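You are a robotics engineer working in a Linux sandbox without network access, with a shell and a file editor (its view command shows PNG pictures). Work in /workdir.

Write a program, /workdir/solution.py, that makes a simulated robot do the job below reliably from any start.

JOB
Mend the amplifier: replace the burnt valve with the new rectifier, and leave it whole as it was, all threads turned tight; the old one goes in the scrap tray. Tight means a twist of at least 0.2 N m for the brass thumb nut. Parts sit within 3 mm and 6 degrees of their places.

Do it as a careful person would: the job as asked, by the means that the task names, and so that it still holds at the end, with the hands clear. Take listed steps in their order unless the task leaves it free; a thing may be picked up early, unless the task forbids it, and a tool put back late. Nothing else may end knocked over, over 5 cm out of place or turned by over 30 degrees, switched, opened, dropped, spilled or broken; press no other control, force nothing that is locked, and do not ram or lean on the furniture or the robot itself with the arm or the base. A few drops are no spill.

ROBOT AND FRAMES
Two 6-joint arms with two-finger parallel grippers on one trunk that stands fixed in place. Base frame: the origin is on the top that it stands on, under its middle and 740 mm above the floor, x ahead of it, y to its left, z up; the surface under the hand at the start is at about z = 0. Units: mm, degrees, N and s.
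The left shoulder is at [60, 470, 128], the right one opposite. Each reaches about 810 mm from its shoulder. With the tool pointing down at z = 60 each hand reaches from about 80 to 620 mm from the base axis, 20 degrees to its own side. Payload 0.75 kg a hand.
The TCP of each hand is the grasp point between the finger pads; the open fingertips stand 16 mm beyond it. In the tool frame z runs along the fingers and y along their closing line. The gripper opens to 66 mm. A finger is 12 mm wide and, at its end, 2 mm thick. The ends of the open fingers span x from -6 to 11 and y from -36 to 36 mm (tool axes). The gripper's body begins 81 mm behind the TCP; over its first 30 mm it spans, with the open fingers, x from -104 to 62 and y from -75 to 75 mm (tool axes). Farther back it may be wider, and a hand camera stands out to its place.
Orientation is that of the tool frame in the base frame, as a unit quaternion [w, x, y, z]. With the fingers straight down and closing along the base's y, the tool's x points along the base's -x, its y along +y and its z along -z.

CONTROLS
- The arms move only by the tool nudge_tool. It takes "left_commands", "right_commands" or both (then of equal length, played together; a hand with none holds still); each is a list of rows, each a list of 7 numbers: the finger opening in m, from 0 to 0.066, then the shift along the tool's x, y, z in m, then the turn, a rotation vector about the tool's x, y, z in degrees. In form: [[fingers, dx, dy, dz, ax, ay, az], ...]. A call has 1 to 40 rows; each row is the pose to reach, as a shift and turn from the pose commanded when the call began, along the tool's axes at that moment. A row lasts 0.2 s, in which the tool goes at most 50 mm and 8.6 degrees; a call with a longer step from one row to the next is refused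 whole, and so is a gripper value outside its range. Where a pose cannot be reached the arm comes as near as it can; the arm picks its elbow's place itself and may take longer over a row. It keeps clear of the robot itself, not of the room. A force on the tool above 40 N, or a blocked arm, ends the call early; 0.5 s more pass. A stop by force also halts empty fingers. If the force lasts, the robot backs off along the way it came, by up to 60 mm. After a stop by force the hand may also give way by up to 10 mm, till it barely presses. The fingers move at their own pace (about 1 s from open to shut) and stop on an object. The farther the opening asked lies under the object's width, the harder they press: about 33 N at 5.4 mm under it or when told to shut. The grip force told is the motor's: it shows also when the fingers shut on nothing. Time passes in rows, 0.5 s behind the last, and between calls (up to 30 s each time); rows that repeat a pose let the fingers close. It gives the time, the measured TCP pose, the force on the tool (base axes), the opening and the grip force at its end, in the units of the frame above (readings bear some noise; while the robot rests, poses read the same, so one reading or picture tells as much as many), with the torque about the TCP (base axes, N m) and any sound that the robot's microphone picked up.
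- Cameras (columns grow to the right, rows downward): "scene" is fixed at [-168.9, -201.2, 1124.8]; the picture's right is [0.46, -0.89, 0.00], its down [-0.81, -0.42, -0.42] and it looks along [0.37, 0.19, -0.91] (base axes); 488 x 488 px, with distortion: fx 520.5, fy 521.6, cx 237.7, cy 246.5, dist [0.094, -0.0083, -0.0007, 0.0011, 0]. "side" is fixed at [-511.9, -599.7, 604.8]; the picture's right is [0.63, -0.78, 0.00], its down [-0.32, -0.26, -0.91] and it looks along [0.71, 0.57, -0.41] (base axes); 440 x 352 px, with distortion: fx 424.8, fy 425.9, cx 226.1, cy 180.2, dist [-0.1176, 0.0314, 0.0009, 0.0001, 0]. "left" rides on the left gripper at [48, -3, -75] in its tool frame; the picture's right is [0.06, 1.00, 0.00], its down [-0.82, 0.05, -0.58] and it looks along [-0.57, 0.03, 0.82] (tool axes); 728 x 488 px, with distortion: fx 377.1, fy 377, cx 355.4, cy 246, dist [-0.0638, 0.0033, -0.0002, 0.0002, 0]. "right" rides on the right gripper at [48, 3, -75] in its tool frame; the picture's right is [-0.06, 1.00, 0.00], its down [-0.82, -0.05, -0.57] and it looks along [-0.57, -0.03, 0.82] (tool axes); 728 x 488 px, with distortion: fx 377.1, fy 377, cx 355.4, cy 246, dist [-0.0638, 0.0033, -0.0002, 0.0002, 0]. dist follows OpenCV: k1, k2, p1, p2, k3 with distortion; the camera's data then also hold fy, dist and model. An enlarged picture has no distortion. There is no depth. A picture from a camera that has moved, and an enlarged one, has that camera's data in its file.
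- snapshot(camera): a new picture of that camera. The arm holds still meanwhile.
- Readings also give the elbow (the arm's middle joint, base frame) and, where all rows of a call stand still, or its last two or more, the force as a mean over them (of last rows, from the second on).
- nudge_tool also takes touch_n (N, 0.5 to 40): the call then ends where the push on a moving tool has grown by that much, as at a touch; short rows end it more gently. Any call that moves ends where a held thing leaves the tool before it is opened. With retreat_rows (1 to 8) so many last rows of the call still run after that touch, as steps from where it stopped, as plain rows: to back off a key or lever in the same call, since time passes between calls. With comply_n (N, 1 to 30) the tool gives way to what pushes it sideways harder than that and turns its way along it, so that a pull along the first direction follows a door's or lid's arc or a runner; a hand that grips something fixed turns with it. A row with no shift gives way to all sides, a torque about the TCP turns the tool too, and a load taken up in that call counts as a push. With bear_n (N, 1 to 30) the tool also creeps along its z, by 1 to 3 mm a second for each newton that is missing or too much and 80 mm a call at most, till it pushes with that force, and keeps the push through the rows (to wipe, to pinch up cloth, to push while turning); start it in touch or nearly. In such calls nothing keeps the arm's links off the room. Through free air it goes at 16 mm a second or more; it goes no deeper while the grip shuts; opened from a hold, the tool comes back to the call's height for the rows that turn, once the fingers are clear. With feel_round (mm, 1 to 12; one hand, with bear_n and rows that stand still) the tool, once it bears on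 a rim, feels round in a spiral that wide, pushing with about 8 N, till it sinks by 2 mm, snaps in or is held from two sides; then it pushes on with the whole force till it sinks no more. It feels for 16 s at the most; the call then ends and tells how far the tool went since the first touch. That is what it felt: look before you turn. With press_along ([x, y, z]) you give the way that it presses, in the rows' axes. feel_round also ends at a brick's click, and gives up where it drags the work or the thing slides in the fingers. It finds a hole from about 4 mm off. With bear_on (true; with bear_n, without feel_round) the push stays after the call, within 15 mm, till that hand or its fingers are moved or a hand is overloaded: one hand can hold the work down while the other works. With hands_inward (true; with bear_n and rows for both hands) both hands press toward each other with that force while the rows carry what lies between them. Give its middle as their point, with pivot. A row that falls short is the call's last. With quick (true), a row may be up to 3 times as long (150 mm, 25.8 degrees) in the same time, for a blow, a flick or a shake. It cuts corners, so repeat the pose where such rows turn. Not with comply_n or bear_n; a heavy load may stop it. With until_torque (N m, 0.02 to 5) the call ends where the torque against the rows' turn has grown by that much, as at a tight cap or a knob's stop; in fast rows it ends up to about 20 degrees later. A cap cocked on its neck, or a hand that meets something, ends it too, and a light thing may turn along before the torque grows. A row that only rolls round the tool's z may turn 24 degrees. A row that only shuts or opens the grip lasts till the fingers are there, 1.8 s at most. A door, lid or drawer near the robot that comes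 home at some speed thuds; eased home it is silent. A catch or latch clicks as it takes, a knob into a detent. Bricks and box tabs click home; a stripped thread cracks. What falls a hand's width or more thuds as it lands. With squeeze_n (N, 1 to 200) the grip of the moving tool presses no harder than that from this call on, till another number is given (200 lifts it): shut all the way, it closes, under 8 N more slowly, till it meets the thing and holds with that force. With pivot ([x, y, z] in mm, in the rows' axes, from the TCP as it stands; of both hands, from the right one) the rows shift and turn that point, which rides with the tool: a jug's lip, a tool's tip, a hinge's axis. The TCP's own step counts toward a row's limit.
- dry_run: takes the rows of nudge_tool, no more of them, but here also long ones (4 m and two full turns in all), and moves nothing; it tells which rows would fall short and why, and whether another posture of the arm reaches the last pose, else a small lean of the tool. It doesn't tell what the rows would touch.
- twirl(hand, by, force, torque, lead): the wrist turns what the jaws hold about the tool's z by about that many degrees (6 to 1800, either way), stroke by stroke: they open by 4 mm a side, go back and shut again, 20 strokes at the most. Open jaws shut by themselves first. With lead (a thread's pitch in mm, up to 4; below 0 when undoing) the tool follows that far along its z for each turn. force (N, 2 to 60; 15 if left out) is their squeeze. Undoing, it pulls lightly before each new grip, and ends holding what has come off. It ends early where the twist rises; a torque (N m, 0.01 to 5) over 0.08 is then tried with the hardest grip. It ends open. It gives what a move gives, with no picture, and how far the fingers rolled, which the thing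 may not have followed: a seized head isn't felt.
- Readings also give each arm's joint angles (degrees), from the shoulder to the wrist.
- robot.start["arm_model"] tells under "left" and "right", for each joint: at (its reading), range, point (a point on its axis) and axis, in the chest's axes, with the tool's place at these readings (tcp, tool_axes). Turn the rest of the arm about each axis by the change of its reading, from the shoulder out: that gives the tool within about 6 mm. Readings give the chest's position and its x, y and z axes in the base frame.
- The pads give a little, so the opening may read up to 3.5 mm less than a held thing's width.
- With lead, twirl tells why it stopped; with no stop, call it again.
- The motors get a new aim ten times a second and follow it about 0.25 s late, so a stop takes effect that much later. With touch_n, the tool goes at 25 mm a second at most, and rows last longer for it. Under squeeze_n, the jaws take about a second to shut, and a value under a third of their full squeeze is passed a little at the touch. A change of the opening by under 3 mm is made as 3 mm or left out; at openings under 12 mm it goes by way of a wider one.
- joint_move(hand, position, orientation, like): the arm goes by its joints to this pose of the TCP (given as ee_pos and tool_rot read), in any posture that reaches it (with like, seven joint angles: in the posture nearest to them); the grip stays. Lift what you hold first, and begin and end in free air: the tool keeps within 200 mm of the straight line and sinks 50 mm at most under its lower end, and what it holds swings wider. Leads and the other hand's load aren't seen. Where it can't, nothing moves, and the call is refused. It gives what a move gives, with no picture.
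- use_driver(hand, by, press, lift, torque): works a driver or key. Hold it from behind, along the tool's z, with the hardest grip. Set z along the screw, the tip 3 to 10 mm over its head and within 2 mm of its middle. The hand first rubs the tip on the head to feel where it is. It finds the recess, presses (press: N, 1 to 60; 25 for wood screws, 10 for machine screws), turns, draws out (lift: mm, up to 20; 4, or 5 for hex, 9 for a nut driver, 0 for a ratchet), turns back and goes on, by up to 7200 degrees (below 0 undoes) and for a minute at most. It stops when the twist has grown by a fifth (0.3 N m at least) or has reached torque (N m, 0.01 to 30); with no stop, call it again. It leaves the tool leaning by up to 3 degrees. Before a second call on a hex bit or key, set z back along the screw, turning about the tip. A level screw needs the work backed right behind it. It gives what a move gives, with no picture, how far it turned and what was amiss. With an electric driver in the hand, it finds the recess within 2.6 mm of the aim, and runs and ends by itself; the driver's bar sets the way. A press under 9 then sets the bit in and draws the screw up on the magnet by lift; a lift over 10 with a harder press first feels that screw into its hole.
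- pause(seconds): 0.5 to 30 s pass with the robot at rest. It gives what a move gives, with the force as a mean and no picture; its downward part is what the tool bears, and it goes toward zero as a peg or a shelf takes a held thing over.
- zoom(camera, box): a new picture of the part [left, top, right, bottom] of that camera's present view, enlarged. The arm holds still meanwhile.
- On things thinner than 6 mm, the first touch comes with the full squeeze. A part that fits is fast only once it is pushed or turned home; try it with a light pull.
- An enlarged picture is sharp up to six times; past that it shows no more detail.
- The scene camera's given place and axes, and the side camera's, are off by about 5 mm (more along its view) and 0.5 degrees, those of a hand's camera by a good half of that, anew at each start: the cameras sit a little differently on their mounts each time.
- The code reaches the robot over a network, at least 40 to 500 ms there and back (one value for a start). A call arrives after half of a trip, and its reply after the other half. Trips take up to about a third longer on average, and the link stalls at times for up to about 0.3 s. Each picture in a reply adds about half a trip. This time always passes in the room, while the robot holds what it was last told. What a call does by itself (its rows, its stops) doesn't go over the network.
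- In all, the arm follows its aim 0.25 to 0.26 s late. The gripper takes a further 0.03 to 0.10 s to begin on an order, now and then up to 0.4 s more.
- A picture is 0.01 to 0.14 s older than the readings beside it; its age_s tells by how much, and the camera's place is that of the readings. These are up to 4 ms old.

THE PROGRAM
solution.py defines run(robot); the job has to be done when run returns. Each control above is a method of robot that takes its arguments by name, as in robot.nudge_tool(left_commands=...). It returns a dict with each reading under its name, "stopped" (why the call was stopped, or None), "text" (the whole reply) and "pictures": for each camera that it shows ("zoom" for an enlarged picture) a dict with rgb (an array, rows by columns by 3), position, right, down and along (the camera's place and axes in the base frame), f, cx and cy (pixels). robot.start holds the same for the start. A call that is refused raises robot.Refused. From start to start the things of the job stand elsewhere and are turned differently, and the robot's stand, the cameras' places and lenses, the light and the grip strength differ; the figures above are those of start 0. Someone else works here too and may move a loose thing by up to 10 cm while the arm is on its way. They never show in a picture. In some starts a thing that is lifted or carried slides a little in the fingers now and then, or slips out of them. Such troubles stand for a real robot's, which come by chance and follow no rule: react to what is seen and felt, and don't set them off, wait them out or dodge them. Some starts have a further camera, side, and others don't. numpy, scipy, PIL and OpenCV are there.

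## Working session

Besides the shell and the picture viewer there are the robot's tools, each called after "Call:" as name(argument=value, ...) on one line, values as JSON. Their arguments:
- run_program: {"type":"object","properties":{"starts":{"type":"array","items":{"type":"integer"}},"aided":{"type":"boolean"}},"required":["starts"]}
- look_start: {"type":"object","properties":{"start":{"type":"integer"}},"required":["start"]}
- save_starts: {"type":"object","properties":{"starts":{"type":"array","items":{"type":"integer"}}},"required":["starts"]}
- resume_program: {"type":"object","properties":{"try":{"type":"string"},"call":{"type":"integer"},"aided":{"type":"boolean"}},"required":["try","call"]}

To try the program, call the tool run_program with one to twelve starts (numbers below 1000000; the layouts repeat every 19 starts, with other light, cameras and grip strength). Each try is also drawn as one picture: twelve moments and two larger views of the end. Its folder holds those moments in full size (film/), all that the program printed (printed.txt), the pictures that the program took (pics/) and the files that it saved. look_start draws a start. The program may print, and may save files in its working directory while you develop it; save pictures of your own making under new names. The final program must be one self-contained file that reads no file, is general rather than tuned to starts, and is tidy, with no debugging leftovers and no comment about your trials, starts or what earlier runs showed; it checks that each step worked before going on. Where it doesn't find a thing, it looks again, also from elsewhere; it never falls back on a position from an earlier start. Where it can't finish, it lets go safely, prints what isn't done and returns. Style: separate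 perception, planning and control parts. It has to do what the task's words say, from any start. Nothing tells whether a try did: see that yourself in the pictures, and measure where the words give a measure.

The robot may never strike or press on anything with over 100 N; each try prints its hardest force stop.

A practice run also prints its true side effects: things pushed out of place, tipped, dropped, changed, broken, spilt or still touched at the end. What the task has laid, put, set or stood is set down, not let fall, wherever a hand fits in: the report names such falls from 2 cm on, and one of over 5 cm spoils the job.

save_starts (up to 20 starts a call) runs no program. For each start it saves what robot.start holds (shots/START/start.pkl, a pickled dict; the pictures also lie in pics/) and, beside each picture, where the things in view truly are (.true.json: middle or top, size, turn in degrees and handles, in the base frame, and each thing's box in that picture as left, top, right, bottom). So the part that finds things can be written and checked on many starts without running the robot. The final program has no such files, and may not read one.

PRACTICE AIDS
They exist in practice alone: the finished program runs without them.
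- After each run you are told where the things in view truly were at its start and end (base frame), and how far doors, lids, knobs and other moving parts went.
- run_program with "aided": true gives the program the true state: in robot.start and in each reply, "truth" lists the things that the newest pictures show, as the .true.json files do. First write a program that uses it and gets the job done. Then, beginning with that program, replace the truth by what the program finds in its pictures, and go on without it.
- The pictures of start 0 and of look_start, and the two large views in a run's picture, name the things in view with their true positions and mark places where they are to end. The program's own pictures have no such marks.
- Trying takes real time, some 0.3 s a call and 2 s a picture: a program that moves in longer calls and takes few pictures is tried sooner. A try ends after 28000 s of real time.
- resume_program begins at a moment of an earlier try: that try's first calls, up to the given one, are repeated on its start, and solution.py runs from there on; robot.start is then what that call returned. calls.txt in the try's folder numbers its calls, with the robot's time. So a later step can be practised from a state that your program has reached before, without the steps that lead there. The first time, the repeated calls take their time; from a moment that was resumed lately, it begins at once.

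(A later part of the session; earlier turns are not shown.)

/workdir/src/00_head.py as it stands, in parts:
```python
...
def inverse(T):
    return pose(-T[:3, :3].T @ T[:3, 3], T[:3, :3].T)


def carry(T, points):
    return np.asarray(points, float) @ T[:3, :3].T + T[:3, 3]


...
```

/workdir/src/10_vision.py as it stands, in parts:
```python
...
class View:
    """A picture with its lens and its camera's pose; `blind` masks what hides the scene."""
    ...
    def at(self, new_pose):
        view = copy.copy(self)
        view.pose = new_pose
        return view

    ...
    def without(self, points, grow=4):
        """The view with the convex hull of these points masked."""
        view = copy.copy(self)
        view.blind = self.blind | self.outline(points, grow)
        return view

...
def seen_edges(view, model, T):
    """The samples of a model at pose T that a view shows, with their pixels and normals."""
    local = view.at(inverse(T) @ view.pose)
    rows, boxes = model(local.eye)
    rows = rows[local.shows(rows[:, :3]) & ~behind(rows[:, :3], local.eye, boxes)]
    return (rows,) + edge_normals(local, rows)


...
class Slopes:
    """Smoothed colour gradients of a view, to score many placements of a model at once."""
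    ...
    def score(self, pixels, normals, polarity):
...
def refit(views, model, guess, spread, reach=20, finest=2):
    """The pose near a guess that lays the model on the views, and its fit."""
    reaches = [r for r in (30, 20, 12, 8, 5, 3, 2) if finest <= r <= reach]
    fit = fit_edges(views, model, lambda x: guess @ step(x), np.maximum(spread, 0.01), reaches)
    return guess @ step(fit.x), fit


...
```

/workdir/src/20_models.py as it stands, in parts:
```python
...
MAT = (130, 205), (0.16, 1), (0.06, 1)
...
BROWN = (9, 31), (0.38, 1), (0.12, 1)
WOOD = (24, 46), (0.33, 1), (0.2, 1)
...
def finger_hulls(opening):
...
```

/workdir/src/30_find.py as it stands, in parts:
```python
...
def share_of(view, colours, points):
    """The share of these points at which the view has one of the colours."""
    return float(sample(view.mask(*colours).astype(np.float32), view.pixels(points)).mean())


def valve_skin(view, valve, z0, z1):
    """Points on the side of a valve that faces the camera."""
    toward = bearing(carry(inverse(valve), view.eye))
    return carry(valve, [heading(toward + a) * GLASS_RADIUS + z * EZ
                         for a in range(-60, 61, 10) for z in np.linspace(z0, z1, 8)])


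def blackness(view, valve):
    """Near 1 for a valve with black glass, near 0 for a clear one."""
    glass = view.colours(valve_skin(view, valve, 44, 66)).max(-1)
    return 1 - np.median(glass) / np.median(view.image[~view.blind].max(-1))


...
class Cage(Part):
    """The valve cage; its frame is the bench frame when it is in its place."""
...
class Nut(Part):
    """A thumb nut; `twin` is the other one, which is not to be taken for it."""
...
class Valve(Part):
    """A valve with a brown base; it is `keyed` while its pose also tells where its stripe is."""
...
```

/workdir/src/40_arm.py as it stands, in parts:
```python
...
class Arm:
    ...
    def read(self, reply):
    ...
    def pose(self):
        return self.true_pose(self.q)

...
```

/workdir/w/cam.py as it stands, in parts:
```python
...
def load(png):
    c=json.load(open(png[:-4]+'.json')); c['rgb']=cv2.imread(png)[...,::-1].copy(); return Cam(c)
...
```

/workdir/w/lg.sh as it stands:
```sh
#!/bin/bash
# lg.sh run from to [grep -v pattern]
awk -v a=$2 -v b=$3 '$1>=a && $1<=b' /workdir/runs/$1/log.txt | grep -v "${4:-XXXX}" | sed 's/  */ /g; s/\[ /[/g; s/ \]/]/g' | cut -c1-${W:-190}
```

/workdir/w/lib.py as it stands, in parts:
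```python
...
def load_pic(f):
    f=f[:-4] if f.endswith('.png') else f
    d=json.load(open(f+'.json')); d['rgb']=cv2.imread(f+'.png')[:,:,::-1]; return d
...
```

View /workdir/runs/023_start19/film.png

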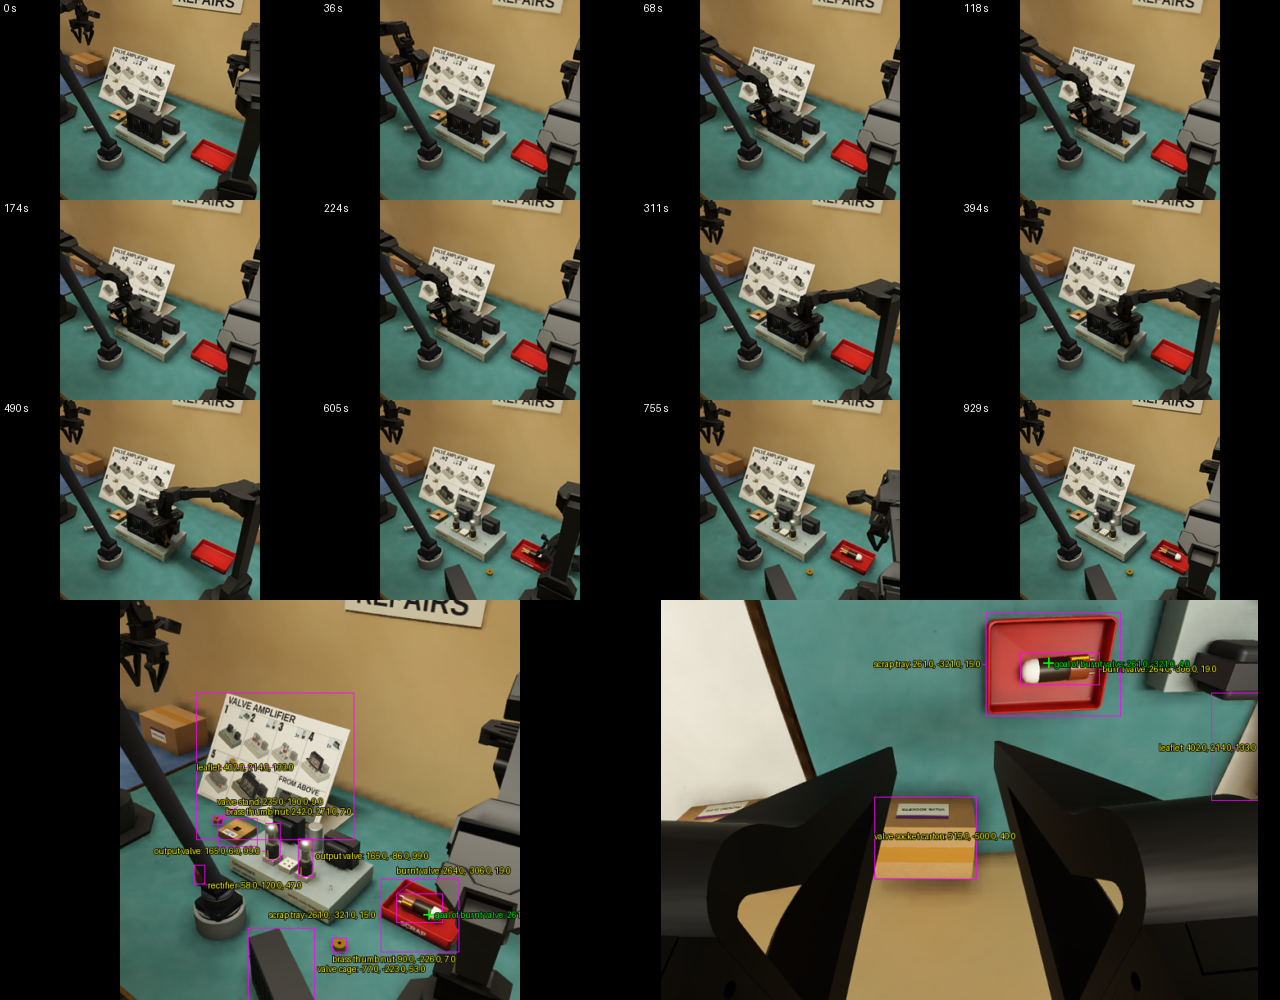

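```bash
cd /workdir && W=150 w/lg.sh 023_start19 66 91 ">travel\|pic \|look_at\|>rest\|settle" | tail -42;  W=150 w/lg.sh 023_start19 146 215 ">travel\|pic \|look_at\|>rest\|>settle"
```

```text
 66 224 . l [-0.1 114.6 75.8] z [0.1 0.4] f-104.3 F [0.6 -1.2 1.4] Tz 0.08 w 30.7 gf 0.1 
 67 225 . l [-0.1 113. 77.2] z [-0.1 0.2] f-104.5 F [-1.6 3.8 0.6] Tz 0.08 w 30.7 gf 0.1 
 68 226 . l [-0.2 112.5 77.4] z [-0.1 0.1] f-104.6 F [-1.8 4.3 -0.6] Tz 0.05 w 30.7 gf 0.0 
 69 237 . l [0.3 110.9 77.7] z [-0. -0.3] f-104.6 F [-0.2 0.4 -0.3] Tz 0.08 w 31.2 gf 0.0 
 70 248 . l [-0.1 110.3 77.9] z [-0. -0.4] f-104.5 F [-0.7 0.3 0.3] Tz 0.09 w 31.4 gf 0.0 
 71 259 . l [-0.1 110. 78.] z [-0.1 -0.4] f-104.4 F [-1. 0.9 -0.4] Tz 0.09 w 31.4 gf 0.0 
 72 260 . l [0.9 110.9 78.1] z [0. -0.2] f-104.9 F [0.1 -0.8 0.8] Tz 0.02 w 31.4 gf 0.0 
 73 262 . l [-0.3 112.6 78.1] z [-0.3 0.3] f-104.9 F [-1.3 2.2 -0.8] Tz 0.06 w 31.4 gf 0.0 
 73 262 >lift_nut L left thumb nut
 73 262 >grasp L left thumb nut
 74 263 . l [-0.2 112.9 78.2] z [-0.3 0.4] f-104.9 F [0.6 1.7 -0.3] Tz 0.07 w 23.3 gf 32.9 
 74 263 >tug L 14
 75 264 . l [-0.4 113.6 89.2] z [-0.5 0.7] f-104.9 F [-1. 0.8 -4.2] Tz 0.06 w 23.3 gf 33.2 
 75 264 =tug -> 11.02 
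 76 265 . l [-0.4 113.3 105.2] z [-0.6 0.9] f-104.9 F [-0.3 -0.8 -4.5] Tz -0.04 w 23.3 gf 32.8 
 76 265 =lift_nut -> True 
 76 265 =nut_place L ([-77.1 249.7 11.8],[101.4 -280.2 13.6]) -> T([75. 311.4 0.] b14.9 z[0. 0. 1.]) 
 76 265 >set_down L T([75. 311.4 0.] b14.9 z[0. 0. 1.]) 44 55
 77 268 . l [73.1 310.8 50.5] z [-0.4 -0.8] f-89.4 F [0.4 -2.4 2.] Tz 0.06 w 23.3 gf 32.6 
 78 268 sight L False 1.00/23 1.00/23 moved [0. 0. 0. 0. 0. 0.]
 78 268 >check_hold L pic13
 78 268 =check_hold -> True held T([-2.6 0.3 19.9] b75.1 z[1.4 -0.1 -1.]) at T([73.3 308.7 30.2] b15.5 z[0.3 2.1 1.]) 
 78 268 fits 0.94/68 0.94/68 0.93/67 0.93/67 0.51/37 0.93/67 0.94/68
 79 270 . l [74.2 314. 30.4] z [-0.6 1.6] f-90.3 F [0.4 0.1 2.4] Tz -0.02 w 23.3 gf 32.7 
 79 270 >touch_down L T([74.8 313.5 20.] b90.0 z[-0.1 1.4 -1.]) 6 10
 80 272 . l [75.1 313.8 26.2] z [-0.1 1.7] f-90.2 F [3.2 0.4 2.8] Tz -0.09 w 23.3 gf 33.5 
 81 272 . l [74.5 314. 23.6] z [0.2 1.3] f-89.9 F [0.5 -1.8 3.3] Tz -0.09 w 23.3 gf 33.1 
 82 273 . l [74.9 313.5 22.3] z [0.3 1.2] f-89.9 F [-1.8 3.4 0.7] Tz 0.00 w 23.3 gf 33.0 
 83 274 . l [75.7 312.6 21.] z [0.4 1.] f-90.0 F [-0.2 1.2 1.] Tz 0.00 w 23.3 gf 33.2 
 84 275 . l [75.3 312.8 19.] z [0.3 1.1] f-90.0 F [-0.9 1.1 10.5] Tz 0.05 w 23.3 gf 33.1 
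 85 276 . l [75.4 312.7 19.] z [0.4 1.1] f-90.0 F [-0.4 1.7 13.1] Tz 0.06 w 23.3 gf 32.5 
 85 276 =touch_down -> -0.96 
 85 276 >let_go L 44 T([75.6 310.6 0.] b14.9 z[0. 0. 1.])
 86 277 . l [75.4 312.7 19.] z [0.4 1.1] f-90.0 F [-1.3 2.9 4.] Tz -0.05 w 23.3 gf 33.3 
 87 279 . l [76.3 312.1 19.2] z [0.6 0.8] f-90.0 F [1.5 -1.3 -0.4] Tz -0.08 w 24.0 gf 3.5 
 88 280 . l [76.2 312. 19.2] z [0.6 0.8] f-90.0 F [1. 0.3 -0.4] Tz -0.08 w 31.0 gf 0.0 
 89 282 . l [76.2 312. 19.2] z [0.6 0.8] f-90.0 F [0.8 0.8 -0.7] Tz -0.10 w 43.9 gf 0.0 
 90 283 . l [73.2 311.8 72.6] z [0.8 0.5] f-90.2 F [0.7 0.8 -3.9] Tz 0.00 w 43.9 gf 0.0 
 91 283 sight L True 0.83/63 moved [0.7 -0.7 -0.3 -0.1 -0.1 0.1]
 91 283 =spot left thumb nut pic14 -> True mid [77.9 310.2 6.3] true [77. 311. 7.] yaw -59.0 tilt 0 
 91 283 fits 1.00/72 1.00/72 0.19/14 0.10/7
 91 283 #### STEP 3 take the right thumb nut off
 146 508 sight R True 0.82/122 moved [0. 0.1 -0.2 -0.1 0.1 -0.]
 146 508 =spot right thumb nut pic19 -> True mid [-74.8 -186.1 6.4] true [-75. -186. 7.] yaw -52.0 tilt 0 
 146 508 fits 1.00/72 1.00/72
 146 508 #### STEP 4 take the cage off
 146 508 >take_cage 
 147 512 . r [6.9 -28.3 289.6] z [-0.1 -0.7] f90.3 F [2. 10.7 4.5] Tz -0.05 w 66.0 gf 0.0 
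 148 512 sight R True 0.82/251 moved [-0.3 -0.3 0.4 0.2 0. -0.]
 148 512 =spot valve cage pic20 -> True mid [-0.2 0.5 102.8] true [0. 0. 103.] yaw -90.0 tilt 0 
 148 512 fits 0.98/160
 148 512 >approach R valve cage 45
 148 512 =cage_grip R valve cage -> T([0. 0. 143.] b-90.0 z[0. 0. -1.]) 
 149 514 . r [-0.1 -0.7 190.4] z [-0.3 1.2] f89.8 F [0.5 0.2 1.2] Tz 0.07 w 66.0 gf 0.0 
 150 514 sight R True 0.82/177 moved [-0.1 -0.2 -0.1 0. -0.1 -0.1]
 150 514 =spot valve cage pic21 -> True mid [-0.1 -0. 103.] true [0. 0. 103.] yaw -90.0 tilt 0 
 150 514 fits 0.95/93
 150 514 =approach -> T([-0. 0. 143.] b-90.0 z[-0.1 -0.1 -1.]) 
 150 514 >close_in R T([-0. 0. 143.] b-90.0 z[-0.1 -0.1 -1.]) 36 0.60
 151 516 . r [0.7 -0.4 180.4] z [-0.1 0.3] f90.1 F [-0.7 0.6 3.5] Tz -0.10 w 66.0 gf 0.1 
 152 517 . r [-0.1 -0.5 179.7] z [-0.1 0.3] f90.2 F [1.2 2.3 2.3] Tz -0.03 w 66.0 gf 0.0 
 152 517 =settle -> 0.59 
 153 519 . r [-2.1 -1.1 143.8] z [-0.4 0.] f90.1 F [0.4 0.2 3.8] Tz 0.06 w 66.0 gf 0.0 
 154 520 . r [0. -1. 140.6] z [0.1 -0.4] f90.1 F [-0.1 -3.2 -0.6] Tz 0.06 w 66.0 gf 0.0 
 155 521 . r [0.1 -0. 140.8] z [0.2 -0.1] f90.1 F [-0.1 -0.9 1.] Tz 0.09 w 66.0 gf 0.1 
 155 521 =settle -> 0.17 
 155 521 >grasp R valve cage
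 156 523 . r [0. 0.5 140.7] z [0.2 0.1] f90.1 F [-0.6 -1.2 1.9] Tz 0.02 w 53.5 gf 32.8 
 156 523 >lift_cage 
 157 524 . r [0.2 2.5 156.4] z [0.1 -0.] f90.1 F [0. 1.4 -6.4] Tz 0.04 w 53.5 gf 32.4 
 158 528 . r [-1.4 -1.9 253.9] z [0.3 0.7] f90.1 F [-0.9 -8.9 -6.7] Tz 0.06 w 53.5 gf 33.2 
 158 528 =cage_place R -> T([-240.8 -184.6 -50.] b-30.0 z[0. 0. 1.]) 
 158 528 >set_down R T([-240.8 -184.6 -50.] b-30.0 z[0. 0. 1.]) 66.00 50
 159 533 . r [-254.7 -167.2 190.4] z [1.4 0.1] f60.6 F [-3.5 6.1 -0.9] Tz 0.07 w 53.5 gf 33.0 
 160 534 . r [-239. -184.6 117.4] z [0.3 0.] f60.0 F [-3.8 5.6 -2.8] Tz 0.02 w 53.5 gf 32.4 
 161 534 sight R True 0.76/103 moved [-0.1 0.2 -0.1 0.1 0.1 0.]
 161 534 >check_hold R pic22
 161 534 =check_hold -> True held T([3.5 -0.2 149.8] b-89.8 z[-1.3 0.1 -1.]) at T([-239.8 -187.5 -33.6] b-30.2 z[0.2 1.2 1.]) 
 161 534 fits 0.34/34 0.34/34 0.07/7 0.35/36 0.64/67 0.78/78 0.78/78
 162 536 . r [-239.2 -182.9 113.] z [0.4 1.3] f59.9 F [-1.4 4.7 -1.4] Tz 0.05 w 53.5 gf 32.3 
 163 537 . r [-240.3 -184.4 113.] z [0. 0.9] f59.7 F [-1.8 1.7 -2.2] Tz -0.04 w 53.5 gf 32.9 
 163 537 =settle -> 0.34 
 163 537 >touch_down R T([-240.6 -184.5 99.8] b-119.8 z[0.5 1.2 -1.]) 6 10
 164 538 . r [-239.4 -183.5 106.7] z [0.4 1.1] f59.9 F [0.3 0.5 0.7] Tz -0.01 w 53.5 gf 32.3 
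 165 539 . r [-240. -184.5 104.] z [0.7 1.2] f60.3 F [1.3 1.1 1.] Tz 0.07 w 53.5 gf 32.4 
 166 540 . r [-240.2 -183.6 101.6] z [0.9 1.1] f60.4 F [1.7 -0.1 0.8] Tz 0.04 w 53.5 gf 32.6 
 167 541 . r [-240.5 -183.4 100.8] z [0.7 1.3] f60.3 F [-1.4 4.9 -0.9] Tz -0.05 w 53.5 gf 32.7 
 168 542 . r [-240.8 -183.1 100.3] z [0.6 1.4] f60.4 F [2.2 1.2 11.3] Tz 0.10 w 53.5 gf 32.8 
 168 542 =touch_down -> 0.50 
 168 542 >let_go R 66.00 T([-240.9 -183.1 -50.] b-30.0 z[0. 0. 1.])
 169 543 . r [-240.8 -183. 100.4] z [0.7 1.5] f60.6 F [-0.1 0.8 0.2] Tz 0.01 w 53.5 gf 32.7 
 170 544 . r [-241.6 -182.5 100.3] z [0.5 1.7] f61.0 F [-0.2 -0.3 -1.8] Tz -0.05 w 54.0 gf 5.3 
 171 545 . r [-240.7 -182.3 100.4] z [0.8 1.8] f60.8 F [1.2 0. -1.4] Tz 0.08 w 61.0 gf 0.0 
 172 546 . r [-240.6 -182.5 100.5] z [0.8 1.7] f60.8 F [2.5 -0.7 -1.8] Tz 0.05 w 66.0 gf 0.0 
 173 548 . r [-242.8 -184. 149.7] z [0.7 1.7] f61.0 F [0.4 0.8 -3.4] Tz -0.06 w 66.0 gf 0.1 
 174 548 sight R True 0.86/261 moved [0.5 0.2 -0.1 -0. -0. -0.]
 174 548 =spot valve cage pic23 -> True mid [-242.1 -182.2 53.3] true [-242. -183. 53.] yaw -119.0 tilt 0 
 174 548 fits 1.00/98
 174 548 #### STEP 5 put the burnt valve in the scrap tray
 175 552 . r [-19.2 -5.3 245.6] z [-0.8 0.2] f0.4 F [0.1 4.3 3.7] Tz 0.06 w 66.0 gf 0.2 
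 176 552 sight R True 0.81/392 moved [-0.4 -0.6 0.1 0.1 0.1 0.]
 176 552 =find_burnt_socket pic24 -> 0 
 176 552 >take_standing R burnt valve
 176 552 >approach R burnt valve 50
 176 552 =socket_grip R T([0. 0. 52.] b0.0 z[0. 0. 1.]) burnt valve -> T([0. 0. 72.] b120.0 z[0. -0. -1.]) 
 177 555 . r [-0.5 1.7 169.3] z [-0. -0.5] f-59.9 F [0.1 1.3 2.2] Tz 0.06 w 42.0 gf 0.0 
 178 555 sight R True 0.75/220 moved [-0.3 -0.6 -0.1 0. 0. 0.1]
 178 555 =spot burnt valve pic25 -> True mid [-0. 0. 101.1] true [0. 0. 99.] yaw -90.0 tilt 0 
 178 555 fits 0.83/95
 178 555 =approach -> T([0.1 -0.1 126.1] b120.0 z[-0.2 0.3 -1.]) 
 178 555 >close_in R T([0.1 -0.1 126.1] b120.0 z[-0.2 0.3 -1.]) 42
 179 557 . r [0.8 0.5 167.6] z [0.2 -0.7] f-60.0 F [-0.4 -0.4 1.3] Tz 0.04 w 42.0 gf 0.0 
 180 558 . r [0.8 -0. 167.2] z [0.1 -0.8] f-60.0 F [-0.4 2.1 1.9] Tz 0.04 w 42.0 gf 0.0 
 180 558 =settle -> 0.63 
 181 560 . r [-1.2 -1.9 126.7] z [-0.3 0.1] f-59.8 F [-0.8 1.4 2.7] Tz -0.09 w 42.0 gf 0.1 
 182 561 . r [0.1 -0.8 125.5] z [-0. 0.3] f-59.7 F [0.5 -0.6 2.2] Tz 0.07 w 42.0 gf 0.0 
 183 562 . r [0.2 -0.9 125.4] z [-0. 0.2] f-59.8 F [-0.1 -2.8 -0.1] Tz 0.05 w 42.0 gf 0.1 
 184 563 . r [0.8 0.6 125.2] z [0.1 0.6] f-59.9 F [-0.1 0.1 2.6] Tz 0.10 w 42.0 gf 0.0 
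 185 564 . r [-0.6 -1.3 123.9] z [-0.4 -0.] f-60.0 F [-1.7 -7.6 -1.] Tz 0.08 w 42.0 gf 0.0 
 186 566 . r [0.5 0.9 123.9] z [-0.1 0.6] f-59.8 F [-0.5 1.8 1.5] Tz -0.07 w 42.0 gf 0.0 
 187 567 . r [0.1 -0.3 123.6] z [-0.2 0.2] f-59.8 F [0. -1.2 -0.2] Tz 0.06 w 42.0 gf 0.1 
 187 567 =settle -> 0.20 
 187 567 >grasp R burnt valve gently=True
 188 569 . r [-0. -0.6 123.7] z [-0.3 0.1] f-60.0 F [-0.5 -3.3 0.7] Tz 0.02 w 26.9 gf 8.4 
 189 570 . r [-0. -0.6 123.7] z [-0.3 0.1] f-60.0 F [-1.6 -3.5 0.5] Tz -0.03 w 26.4 gf 31.4 
 189 570 >pull_out R
 189 570 >strain R T([-0. -0.6 123.7] b120.0 z[-0.3 0.1 -1.]) 8 0.60
 190 571 . r [0.1 -0.9 124.3] z [-0.3 0.] f-60.0 F [-0.6 -3.1 -9.9] Tz -0.02 w 26.4 gf 31.4 
 190 571 >strain R T([-0. -0.6 124.3] b120.0 z[-0.3 0.1 -1.]) 10 0.60
 191 572 . r [0.1 -0.8 125.7] z [-0.3 -0.] f-60.0 F [-0.8 -5.5 -10.7] Tz 0.05 w 26.4 gf 31.4 
 191 572 >strain R T([-0. -0.6 125.7] b120.0 z[-0.3 0.1 -1.]) 12 0.60
 192 574 . r [0.1 -1. 127.4] z [-0.3 -0.2] f-60.0 F [-0.4 -1.3 -12.1] Tz 0.00 w 26.4 gf 30.8 
 192 574 >strain R T([-0. -0.6 127.4] b120.0 z[-0.3 0.1 -1.]) 14 0.60
 193 575 . r [0.3 -0.4 134.7] z [-0.3 -0.2] f-59.9 F [0.2 0.6 -4.9] Tz -0.03 w 26.4 gf 31.3 heard: pop
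 193 575 >strain R T([-0. -0.6 134.7] b120.0 z[-0.3 0.1 -1.]) 16 0.60
 194 576 . r [0.4 -0. 144.2] z [-0.2 0.4] f-60.1 F [0.2 0. -4.] Tz 0.01 w 26.4 gf 31.1 
 195 577 . r [0.9 0.8 144.5] z [0. 0.6] f-60.2 F [0.4 2.3 0.8] Tz 0.07 w 26.4 gf 30.9 
 196 578 . r [0.2 -0.8 153.1] z [-0.3 -0.1] f-59.9 F [-0.4 1.4 -3.9] Tz -0.08 w 26.4 gf 30.8 
 196 578 =socket_porch R T([0.1 -0.1 121.5] b120.2 z[0. -0. -1.]) -> T([-54.9 -0.1 151.5] b120.2 z[0. -0. -1.]) 
 197 579 . r [-55.6 0.8 150.9] z [0.2 -0.5] f-59.9 F [1.9 9.9 0.1] Tz 0.07 w 26.4 gf 30.9 
 198 584 . r [157.8 -394.5 252.] z [-0.8 1.7] f24.8 F [5.5 1.8 2.] Tz -0.08 w 26.4 gf 31.4 
 199 585 . r [138.7 -437.9 224.4] z [0. 0.2] f36.4 F [5.9 0.9 2.6] Tz -0.04 w 26.4 gf 31.3 
 200 585 sight R False 1.00/24 0.64/34 moved [0. 0. 0. 0. 0. 0.]
 200 585 =spot scrap tray pic26 -> True mid [100. -276.5 12.1] true [100. -280. 15.] yaw -90.0 tilt 0 
 200 585 fits 0.88/100 0.75/88 0.60/54
 200 585 >lay_down R (([100. -276.5 12.1],90.10),([100. -276.5 12.1],270.10)) scrap tray
 201 590 . r [101.4 -279.9 97.3] z [-0.2 40.2] f91.1 F [-0.1 -1.4 3.5] Tz 0.02 w 26.4 gf 31.1 
 202 590 sight R False 0.82/41 moved [0. 0. 0. 0. 0. 0.]
 202 590 >check_hold R pic27
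 202 590 =check_hold -> True held T([7. 1.8 71.8] b120.2 z[-5.1 -1.9 -1.]) at T([98.6 -234.6 41.1] b157.6 z[2.1 -36.5 0.8]) 
 202 590 fits 0.52/60 0.37/42 0.39/45 0.38/43 0.71/83 0.63/74 0.71/83
 203 596 . r [100.9 -278.3 79.9] z [-1.6 34.9] f-36.6 F [-3.8 -2.5 -1.9] Tz 0.06 w 26.4 gf 30.8 
 204 597 . r [99.9 -277.6 78.9] z [-1.6 32.9] f-86.4 F [-3.7 -2. 0.8] Tz 0.10 w 26.4 gf 30.9 
 205 599 . r [100.9 -275. 66.5] z [-1.8 33.1] f-87.1 F [0.4 -1.5 4.9] Tz 0.02 w 26.4 gf 30.9 
 206 600 . r [101.2 -275.4 65.1] z [-1.4 32.9] f-87.1 F [3.3 -1.2 2.8] Tz 0.14 w 26.9 gf 9.3 
 207 605 . r [104.6 -298.4 24.9] z [-1. 33.5] f-86.9 F [1.6 1.4 9.6] Tz -0.04 w 27.4 gf 6.3 
 207 605 >let_go R 44 T([99.9 -229.5 18.9] b0.1 z[0.1 -57.3 -0.])
 208 606 . r [104.6 -298.3 25.] z [-1.1 33.5] f-87.0 F [-1.8 -1.3 0.7] Tz 0.04 w 27.4 gf 5.7 
 209 607 . r [104.8 -298.3 25.1] z [-1. 33.5] f-87.0 F [-1.1 -0.2 -0.7] Tz 0.05 w 27.6 gf 3.7 
 210 608 . r [105.1 -298.4 25.1] z [-1. 33.5] f-87.0 F [-1.1 -1.6 -1.] Tz 0.06 w 34.6 gf 0.0 
 211 610 . r [105.3 -298.4 24.9] z [-1. 33.5] f-86.9 F [-0.7 -1.5 -1.] Tz 0.05 w 44.4 gf 0.1 
 212 611 . r [105.4 -297.8 95.6] z [-0.5 33.3] f-86.9 F [-0.4 -0.9 -4.6] Tz -0.04 w 44.4 gf 0.0 
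 213 616 . r [84.1 -297. 172.8] z [-1.8 1.7] f31.5 F [0.8 -1.1 -3.5] Tz -0.10 w 66.0 gf 0.1 
 214 617 . r [85.9 -295.5 182.5] z [0. -0.3] f37.1 F [1. 0. -3.9] Tz -0.07 w 66.0 gf 0.1 
 215 617 sight R True 0.95/60 moved [-0.3 0.1 -0. -0. 0.1 0.]
 215 617 =spot burnt valve pic28 -> True mid [103.4 -274.7 18.3] true [104. -275. 19.] yaw -179.0 tilt 90 
 215 617 fits 0.91/115
 215 617 =spot scrap tray pic28 -> True mid [99.8 -279.6 14.] true [100. -280. 15.] yaw -90.0 tilt 0 
 215 617 fits 0.97/112 0.50/60 0.95/107
 215 617 #### STEP 6 put the new rectifier in
```

```bash
cd /workdir && W=170 w/lg.sh 023_start19 215 266 ">travel\|look_at\|>rest\|settle"
```

```text
 215 617 pic 28 right 
 215 617 sight R True 0.95/60 moved [-0.3 0.1 -0. -0. 0.1 0.]
 215 617 =spot burnt valve pic28 -> True mid [103.4 -274.7 18.3] true [104. -275. 19.] yaw -179.0 tilt 90 
 215 617 fits 0.91/115
 215 617 =spot scrap tray pic28 -> True mid [99.8 -279.6 14.] true [100. -280. 15.] yaw -90.0 tilt 0 
 215 617 fits 0.97/112 0.50/60 0.95/107
 215 617 #### STEP 6 put the new rectifier in
 216 620 . r [63.7 -400.6 350.3] z [0.4 0.2] f0.5 F [-0.3 1. -2.9] Tz 0.12 w 66.0 gf 0.0 
 216 620 >take_lying L rectifier True
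 216 620 >approach L rectifier 50
 216 620 =lying_grip L rectifier True -> (T([-94.2 265.9 18.] b-43.4 z[24.2 -22.9 -0.8]),42) 
 217 624 . l [51.2 333. 186.3] z [22.1 10.2] f-101.2 F [0. 0. 3.1] Tz 0.10 w 41.0 gf 0.1 
 218 628 . l [-109.9 287.1 58.2] z [25. -23.2] f136.2 F [-0.3 -1.9 2.] Tz 0.13 w 41.0 gf 0.1 
 219 628 pic 29 left 
 219 628 sight L False 0.00/0 0.00/0 moved [0. 0. 0. 0. 0. 0.]
 219 628 =spot rectifier pic29 -> True mid [-76.5 249.2 16.1] true [-77. 251. 14.] yaw -136.0 tilt 93 
 219 628 fits 0.80/76
 219 628 =approach -> T([-93.9 264.9 22.9] b-42.2 z[23.8 -21.5 -0.8]) 
 219 628 >close_in L T([-93.9 264.9 22.9] b-42.2 z[23.8 -21.5 -0.8]) 28
 220 630 . l [-106.6 277.1 45.8] z [23.5 -21.8] f136.9 F [0.6 5.2 1.] Tz 0.15 w 41.0 gf 0.1 
 221 631 . l [-105.4 275.4 46.5] z [23.8 -21.9] f138.6 F [0.8 3.1 -0.8] Tz -0.08 w 41.0 gf 0.0 
 222 633 . l [-94.5 262. 25.6] z [23.7 -22.] f137.9 F [-1.8 0.3 3.8] Tz 0.04 w 41.0 gf 0.1 
 222 633 >grasp L rectifier
 223 634 . l [-94.4 262.4 24.6] z [23.8 -21.8] f137.7 F [-1.4 1.1 2.8] Tz -0.09 w 26.4 gf 33.1 
 224 636 . l [-93.4 263.3 63.5] z [24. -21.6] f137.9 F [-0.6 0.9 -5.6] Tz -0.01 w 26.4 gf 33.0 
 225 636 pic 30 left 
 225 636 >check_hold L pic30
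 225 636 =check_hold -> True held T([52.9 -1.8 46.3] b-91.4 z[-47.7 1.9 -0.6]) at T([-39.2 218.6 55.8] b50.0 z[-43.9 36.9 -0.]) 
 225 636 fits 0.80/75 0.34/36 0.80/75 0.71/67 0.80/75 0.80/75 0.80/75
 225 636 >stand_up L
 225 636 =standing_place L -> T([-106.4 161.4 0.] b-136.4 z[0. 0. 1.]) 
 225 636 >set_down L T([-106.4 161.4 0.] b-136.4 z[0. 0. 1.]) 60 70
 226 642 . l [-101.1 198.6 115.3] z [31.9 -29.5] f-108.8 F [4.1 4.8 -0.5] Tz -0.03 w 26.4 gf 33.1 
 227 644 . l [-112.8 166.9 100.7] z [33.8 -33.7] f-48.3 F [0.2 -1.2 3.] Tz 0.09 w 26.4 gf 33.4 
 228 644 pic 31 left 
 228 644 sight L True 0.93/163 moved [1.1 2.8 0.8 0.1 0.2 -0.3]
 228 644 >check_hold L pic31
 228 644 =check_hold -> True held T([53.1 -1.9 46.6] b-91.6 z[-47.5 2. -0.6]) at T([-106.2 162.9 30.2] b-136.5 z[0.4 0.3 1.]) 
 228 644 fits 0.72/68 0.47/48 0.71/67 0.72/68 0.42/37 0.72/68 0.59/53
 229 647 . l [-114.7 166.5 83.7] z [33.7 -33.8] f-48.8 F [0.4 -1.7 2.8] Tz -0.05 w 26.4 gf 33.2 
 230 648 . l [-113.3 168.1 83.3] z [34.1 -33.3] f-48.6 F [2.2 0.1 0.3] Tz -0.19 w 26.4 gf 33.3 
 230 648 >touch_down L T([-113.1 167.6 70.1] b130.7 z[33.7 -33.6 -0.6]) 6 10
 231 649 . l [-115.2 165.3 77.7] z [33.7 -33.8] f-49.3 F [-2.4 -0.2 2.6] Tz 0.10 w 26.4 gf 32.7 
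 232 650 . l [-112.6 168.2 73.] z [33.4 -33.8] f-49.3 F [-1.3 -1.4 2.2] Tz 0.09 w 26.4 gf 33.3 
 233 651 . l [-112.3 168.6 71.6] z [33.6 -33.6] f-49.7 F [2.9 4.5 3.] Tz -0.12 w 26.4 gf 33.0 
 234 652 . l [-112.3 168.4 71.6] z [33.6 -33.7] f-49.5 F [1.9 6.1 6.8] Tz 0.01 w 26.4 gf 32.8 
 235 653 . l [-112.6 166.6 71.4] z [33.6 -34.1] f-49.7 F [0.7 5.7 10.] Tz 0.05 w 26.4 gf 33.1 
 235 653 =touch_down -> 1.26 
 235 653 >let_go L 60 T([-105.9 160.4 0.] b-136.4 z[0. 0. 1.])
 236 654 . l [-113.1 165.4 71.3] z [33.3 -34.3] f-50.0 F [-3.2 -2.3 -1.1] Tz 0.16 w 26.4 gf 33.1 
 237 655 . l [-113.1 165.4 71.3] z [33.3 -34.4] f-50.0 F [-3.4 -1.3 -0.7] Tz 0.10 w 27.4 gf 4.2 
 238 656 . l [-113.1 165.5 71.3] z [33.3 -34.4] f-50.1 F [-2.7 -2.9 -1.4] Tz 0.14 w 34.3 gf 0.1 
 239 658 . l [-113. 165.6 71.2] z [33.3 -34.4] f-50.2 F [-2.2 -2.7 -1.] Tz 0.12 w 60.2 gf 0.0 
 240 659 . l [-151.6 208.1 108.5] z [33.2 -34.5] f-50.6 F [1.7 0. -5.2] Tz -0.08 w 60.2 gf 0.0 
 241 659 pic 32 left 
 241 659 sight L True 0.64/292 moved [0.5 -0.3 -0. 0.2 -0. -0.]
 241 659 =spot rectifier pic32 -> False mid [-105.9 160.4 47.] true [-107. 160. 47.] yaw 100.0 tilt 0 
 241 659 fits 0.65/61 0.34/40 0.34/41 0.27/32 0.31/30
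 241 659 >search L rectifier
 242 665 . l [-106.5 208.6 255.] z [-0.2 -0.1] f-90.2 F [-1.7 -5.3 2.5] Tz 0.13 w 66.0 gf 0.0 
 243 665 pic 33 left 
 243 665 sight L True 0.92/379 moved [-0. -0.3 -0.2 0.1 -0. 0.2]
 243 665 =spot rectifier pic33 -> False mid [-105.9 160.4 47.] true [-107. 160. 47.] yaw 100.0 tilt 0 
 243 665 fits 0.87/103 0.58/73 0.50/63 0.34/43 0.30/38
 244 668 . l [-105.4 267.3 252.7] z [-0.2 -0.] f-90.0 F [-0.8 -4.1 2.7] Tz -0.05 w 66.0 gf 0.0 
 245 668 pic 34 left 
 245 668 sight L True 0.92/347 moved [-0. -0.1 -0.1 0. 0. 0.]
 245 668 =spot rectifier pic34 -> False mid [-105.9 160.4 47.] true [-107. 160. 47.] yaw 100.0 tilt 0 
 245 668 fits 0.86/106
 246 670 . l [-206.7 210.2 245.7] z [0.4 0.9] f-108.1 F [1.2 6.2 -4.5] Tz 0.09 w 66.0 gf 0.1 
 247 670 pic 35 left 
 247 670 sight L True 0.95/110 moved [0.3 0.1 0.2 0.1 -0.1 0.]
 247 670 =spot rectifier pic35 -> False mid [-105.9 160.4 47.] true [-107. 160. 47.] yaw 100.0 tilt 0 
 247 670 fits 0.74/90 0.50/64 0.43/54 0.49/61 0.37/35
 248 673 . l [-102.2 327.6 252.] z [-0.4 -1.4] f-90.5 F [-1.1 -4.3 2.8] Tz 0.08 w 66.0 gf 0.1 
 249 673 pic 36 left 
 249 673 sight L True 0.88/354 moved [-0.1 -0.2 0.1 -0.1 0. 0.]
 249 673 =spot rectifier pic36 -> False mid [-105.9 160.4 47.] true [-107. 160. 47.] yaw 100.0 tilt 0 
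 249 673 fits 0.58/72
 250 676 . l [-207.8 267.7 247.] z [0.4 1.4] f-112.4 F [2.1 4.5 -3.8] Tz -0.12 w 66.0 gf 0.0 
 251 676 pic 37 left 
 251 676 sight L True 1.00/60 moved [0.1 0.2 0.1 0.1 -0. 0.1]
 251 676 =spot rectifier pic37 -> False mid [-105.9 160.4 47.] true [-107. 160. 47.] yaw 100.0 tilt 0 
 251 676 fits 0.58/39 0.46/59 0.52/65 0.48/60 0.41/37
 252 679 . l [-4.9 265.8 256.] z [-0.5 -1.3] f-67.7 F [0.8 -6.1 3.6] Tz 0.04 w 66.0 gf 0.1 
 253 679 pic 38 left 
 253 679 sight L True 0.80/357 moved [-0.3 -0. 0.4 0. 0. -0.1]
 253 679 =spot rectifier pic38 -> True mid [104.9 -310.6 15.6] true [-107. 160. 47.] yaw 100.0 tilt 0 
 253 679 fits 0.22/28 0.24/30 0.35/44 0.16/19 0.37/36 0.44/40 0.40/34 0.53/55 0.69/84 0.67/83 0.59/72 0.32/41
 254 685 . l [57.7 479.2 344.4] z [-0.6 -0.1] f0.3 F [-0.8 -1. -4.8] Tz -0.09 w 66.0 gf 0.1 
 254 685 >take_lying R rectifier True
 254 685 >approach R rectifier 50
 254 685 =lying_grip R rectifier True -> (T([104.9 -330.2 18.6] b90.1 z[-0. 20.2 -0.9]),42) 
 255 690 . r [102.3 -346.5 67.8] z [-0.5 20.4] f-89.4 F [0.7 0.8 2.7] Tz 0.15 w 42.0 gf 0.1 
 256 690 pic 39 right 
 256 690 sight R False 0.00/0 0.00/0 moved [0. 0. 0. 0. 0. 0.]
 256 690 =spot rectifier pic39 -> True mid [103.9 -311.9 13.] true [-107. 160. 47.] yaw 100.0 tilt 0 
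 256 690 fits 0.57/56
 256 690 =approach -> T([104.3 -331.6 14.4] b91.4 z[-0.6 24.4 -0.9]) 
 256 690 >close_in R T([104.3 -331.6 14.4] b91.4 z[-0.6 24.4 -0.9]) 28
 257 692 . r [104.7 -342.1 38.6] z [-0.6 24.2] f-88.5 F [0.6 0.8 3.] Tz 0.04 w 42.0 gf 0.0 
 258 694 . r [104.1 -342.7 36.6] z [-0.9 24.1] f-88.9 F [-2.1 0.3 0.9] Tz -0.04 w 42.0 gf 0.0 
 259 695 . r [103.8 -344.7 36.2] z [-1.1 23.7] f-89.4 F [0.9 0. 0.] Tz 0.05 w 42.0 gf 0.1 
 260 696 . r [105. -343.5 36.5] z [-0.7 24.] f-88.3 F [2.2 0.4 0.7] Tz 0.02 w 42.0 gf 0.0 
 261 698 . r [107.5 -329.9 19.4] z [-0.2 24.7] f-89.0 F [0.1 0. 16.1] Tz -0.11 w 42.0 gf 0.7 
 261 698 >grasp R rectifier
 262 699 . r [105.6 -329.1 19.2] z [-0.3 24.9] f-88.5 F [-4.5 -1.4 16.4] Tz 0.07 w 0.0 gf 25.4 
 262 699 !! TROUBLE the fingers have missed the rectifier
 262 699 RECOVER 262: the fingers have missed the rectifier @put_rectifier_in>take_lying>grasp
 263 701 . l [57.4 479.8 346.6] z [-0.2 -0.2] f0.6 F [0.2 -1.2 -0.8] Tz -0.11 w 66.0 gf 0.0 
 263 701 . r [105.8 -329.1 19.2] z [-0.2 24.9] f-88.5 F [-4.1 -1.8 16.6] Tz 0.08 w 0.0 gf 25.6 
 264 702 . r [105.9 -329.1 19.3] z [-0.2 25.] f-87.9 F [-2.6 0.1 10.6] Tz -0.05 w 0.0 gf 26.0 
 265 704 . r [110.2 -329.9 19.8] z [0.9 25.1] f-88.5 F [2.9 1. 5.3] Tz -0.11 w 33.6 gf 0.0 
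 266 706 . r [108. -331.3 51.5] z [0.6 24.7] f-87.8 F [-0.8 -0.7 -3.9] Tz -0.01 w 34.1 gf 0.0 
 266 706 >search R rectifier
```

```bash
cd /workdir && ls runs/023_start19/pics | sed -n '1,12p;60,72p' | tr '\n' ' '; cat >> w/lib.py <<'EOF'
def views(run):
    """logged views of a run by number, with their estimated poses and masks"""
    L=pickle.load(open(f'/workdir/runs/{run}/views.pkl','rb')); fs={}
    for f in glob.glob(f'/workdir/runs/{run}/pics/*.png'):
        if not f.split('/')[-1].startswith('000_'): fs[f]=json.load(open(f[:-4]+'.json'))
    class V(dict):
        def __missing__(s,no):
            l=next(l for l in L if l['no']==no); ks=sorted(fs,key=lambda f:int(f.split('/')[-1].split('_')[0]))
            c=[f for f in ks if np.allclose(fs[f]['position'],l['pos'],atol=.06) and abs(fs[f]['f']-l['f'])<1]
            f=min(c,key=lambda f:abs(int(f.split('/')[-1].split('_')[0])-no))
            v=View(load_pic(f)).at(inverse(l['hand'])@l['pose']); shape={'valve cage':Cage(),'rectifier':Valve('',0),'burnt valve':Valve('',1)}.get(l['load'],Nut(''))
            for h in finger_hulls(max(l['width'],0))+([carry(l['held'],shape.points)] if l['load'] else []): v=v.without(h,5*v.focal[0]/377)
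            v=v.at(l['pose']); v.l=l; v.file=f; v.no=no; s[no]=v; return v
    out=V(); out.L=L; return out
def sheet(vs,out='/tmp/m.png',cols=2,scale=1):
    ims=[v if isinstance(v,np.ndarray) else np.ascontiguousarray(v.image.astype(np.uint8)[:,:,::-1]) for v in vs]
    ims=[cv2.resize(i,(int(728*scale),int(488*scale)),interpolation=cv2.INTER_AREA) for i in ims]
    for i,v in zip(ims,vs):
        if hasattr(v,'no'): cv2.putText(i,str(v.no),(4,18),0,.6,(0,255,255),2)
    ims+=[ims[0]*0]*(-len(ims)%cols); cv2.imwrite(out,np.vstack([np.hstack(ims[i:i+cols]) for i in range(0,len(ims),cols)]))
EOF
python3 - <<'EOF'
exec(open('/workdir/w/lib.py').read())
V=views('023_start19'); sheet([V[i] for i in(32,33,34,38)],scale=.9)
T=pose((-107,160,0))
for i in (32,33,34,35,36):
    v=V[i]; T2,fit=refit([v],valve_model,T,[5,5,2,.5,.5,0],20)
    rows,pixels,normals=seen_edges(v,valve_model,T2)
    print(i,v.file[-16:],T2[:3,3],fit.support,'slope',Slopes(v,2.).score(pixels,normals,rows[:,9]),'brown',share_of(v,[BROWN],valve_skin(v,T2,15,33)),'foreign',share_of(v,[MAT,BROWN,WOOD],valve_skin(v,T2,41,80)),'black',blackness(v,T2))
EOF
```

```text
000_left.json 000_left.png 000_right.json 000_right.png 000_scene.json 000_scene.png 000_side.json 000_side.png 005_right.json 005_right.png 006_right.json 006_right.png 236_right.png 238_right.json 238_right.png 252_right.json 252_right.png 256_left.json 256_left.png 262_left.json 262_left.png 266_left.json 266_left.png 279_left.json 279_left.png 32 ics/279_left.png [-107.11  160.55    0.68] 0.6382978723404256 slope 0.6495246 brown 0.21259953081607819 foreign 0.11195725947618484 black 0.44388384
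33 ics/281_left.png [-106.95  159.93    1.39] 0.864406779661017 slope 0.41923675 brown 0.07647235691547394 foreign 0.6864858865737915 black 0.31591386
34 ics/283_left.png [-107.14  160.19    1.49] 0.8467741935483871 slope 0.48184446 brown 0.11415452510118484 foreign 0.38844650983810425 black 0.4567294
35 ics/285_left.png [-107.63  160.07    2.39] 0.743801652892562 slope 0.5851367 brown 0.25909894704818726 foreign 0.4288330078125 black 0.38551134
36 ics/287_left.png [-106.19  165.11   -0.71] 0.608 slope 0.56396794 brown 0.0286865234375 foreign 0.40081316232681274 black 0.5403646
```

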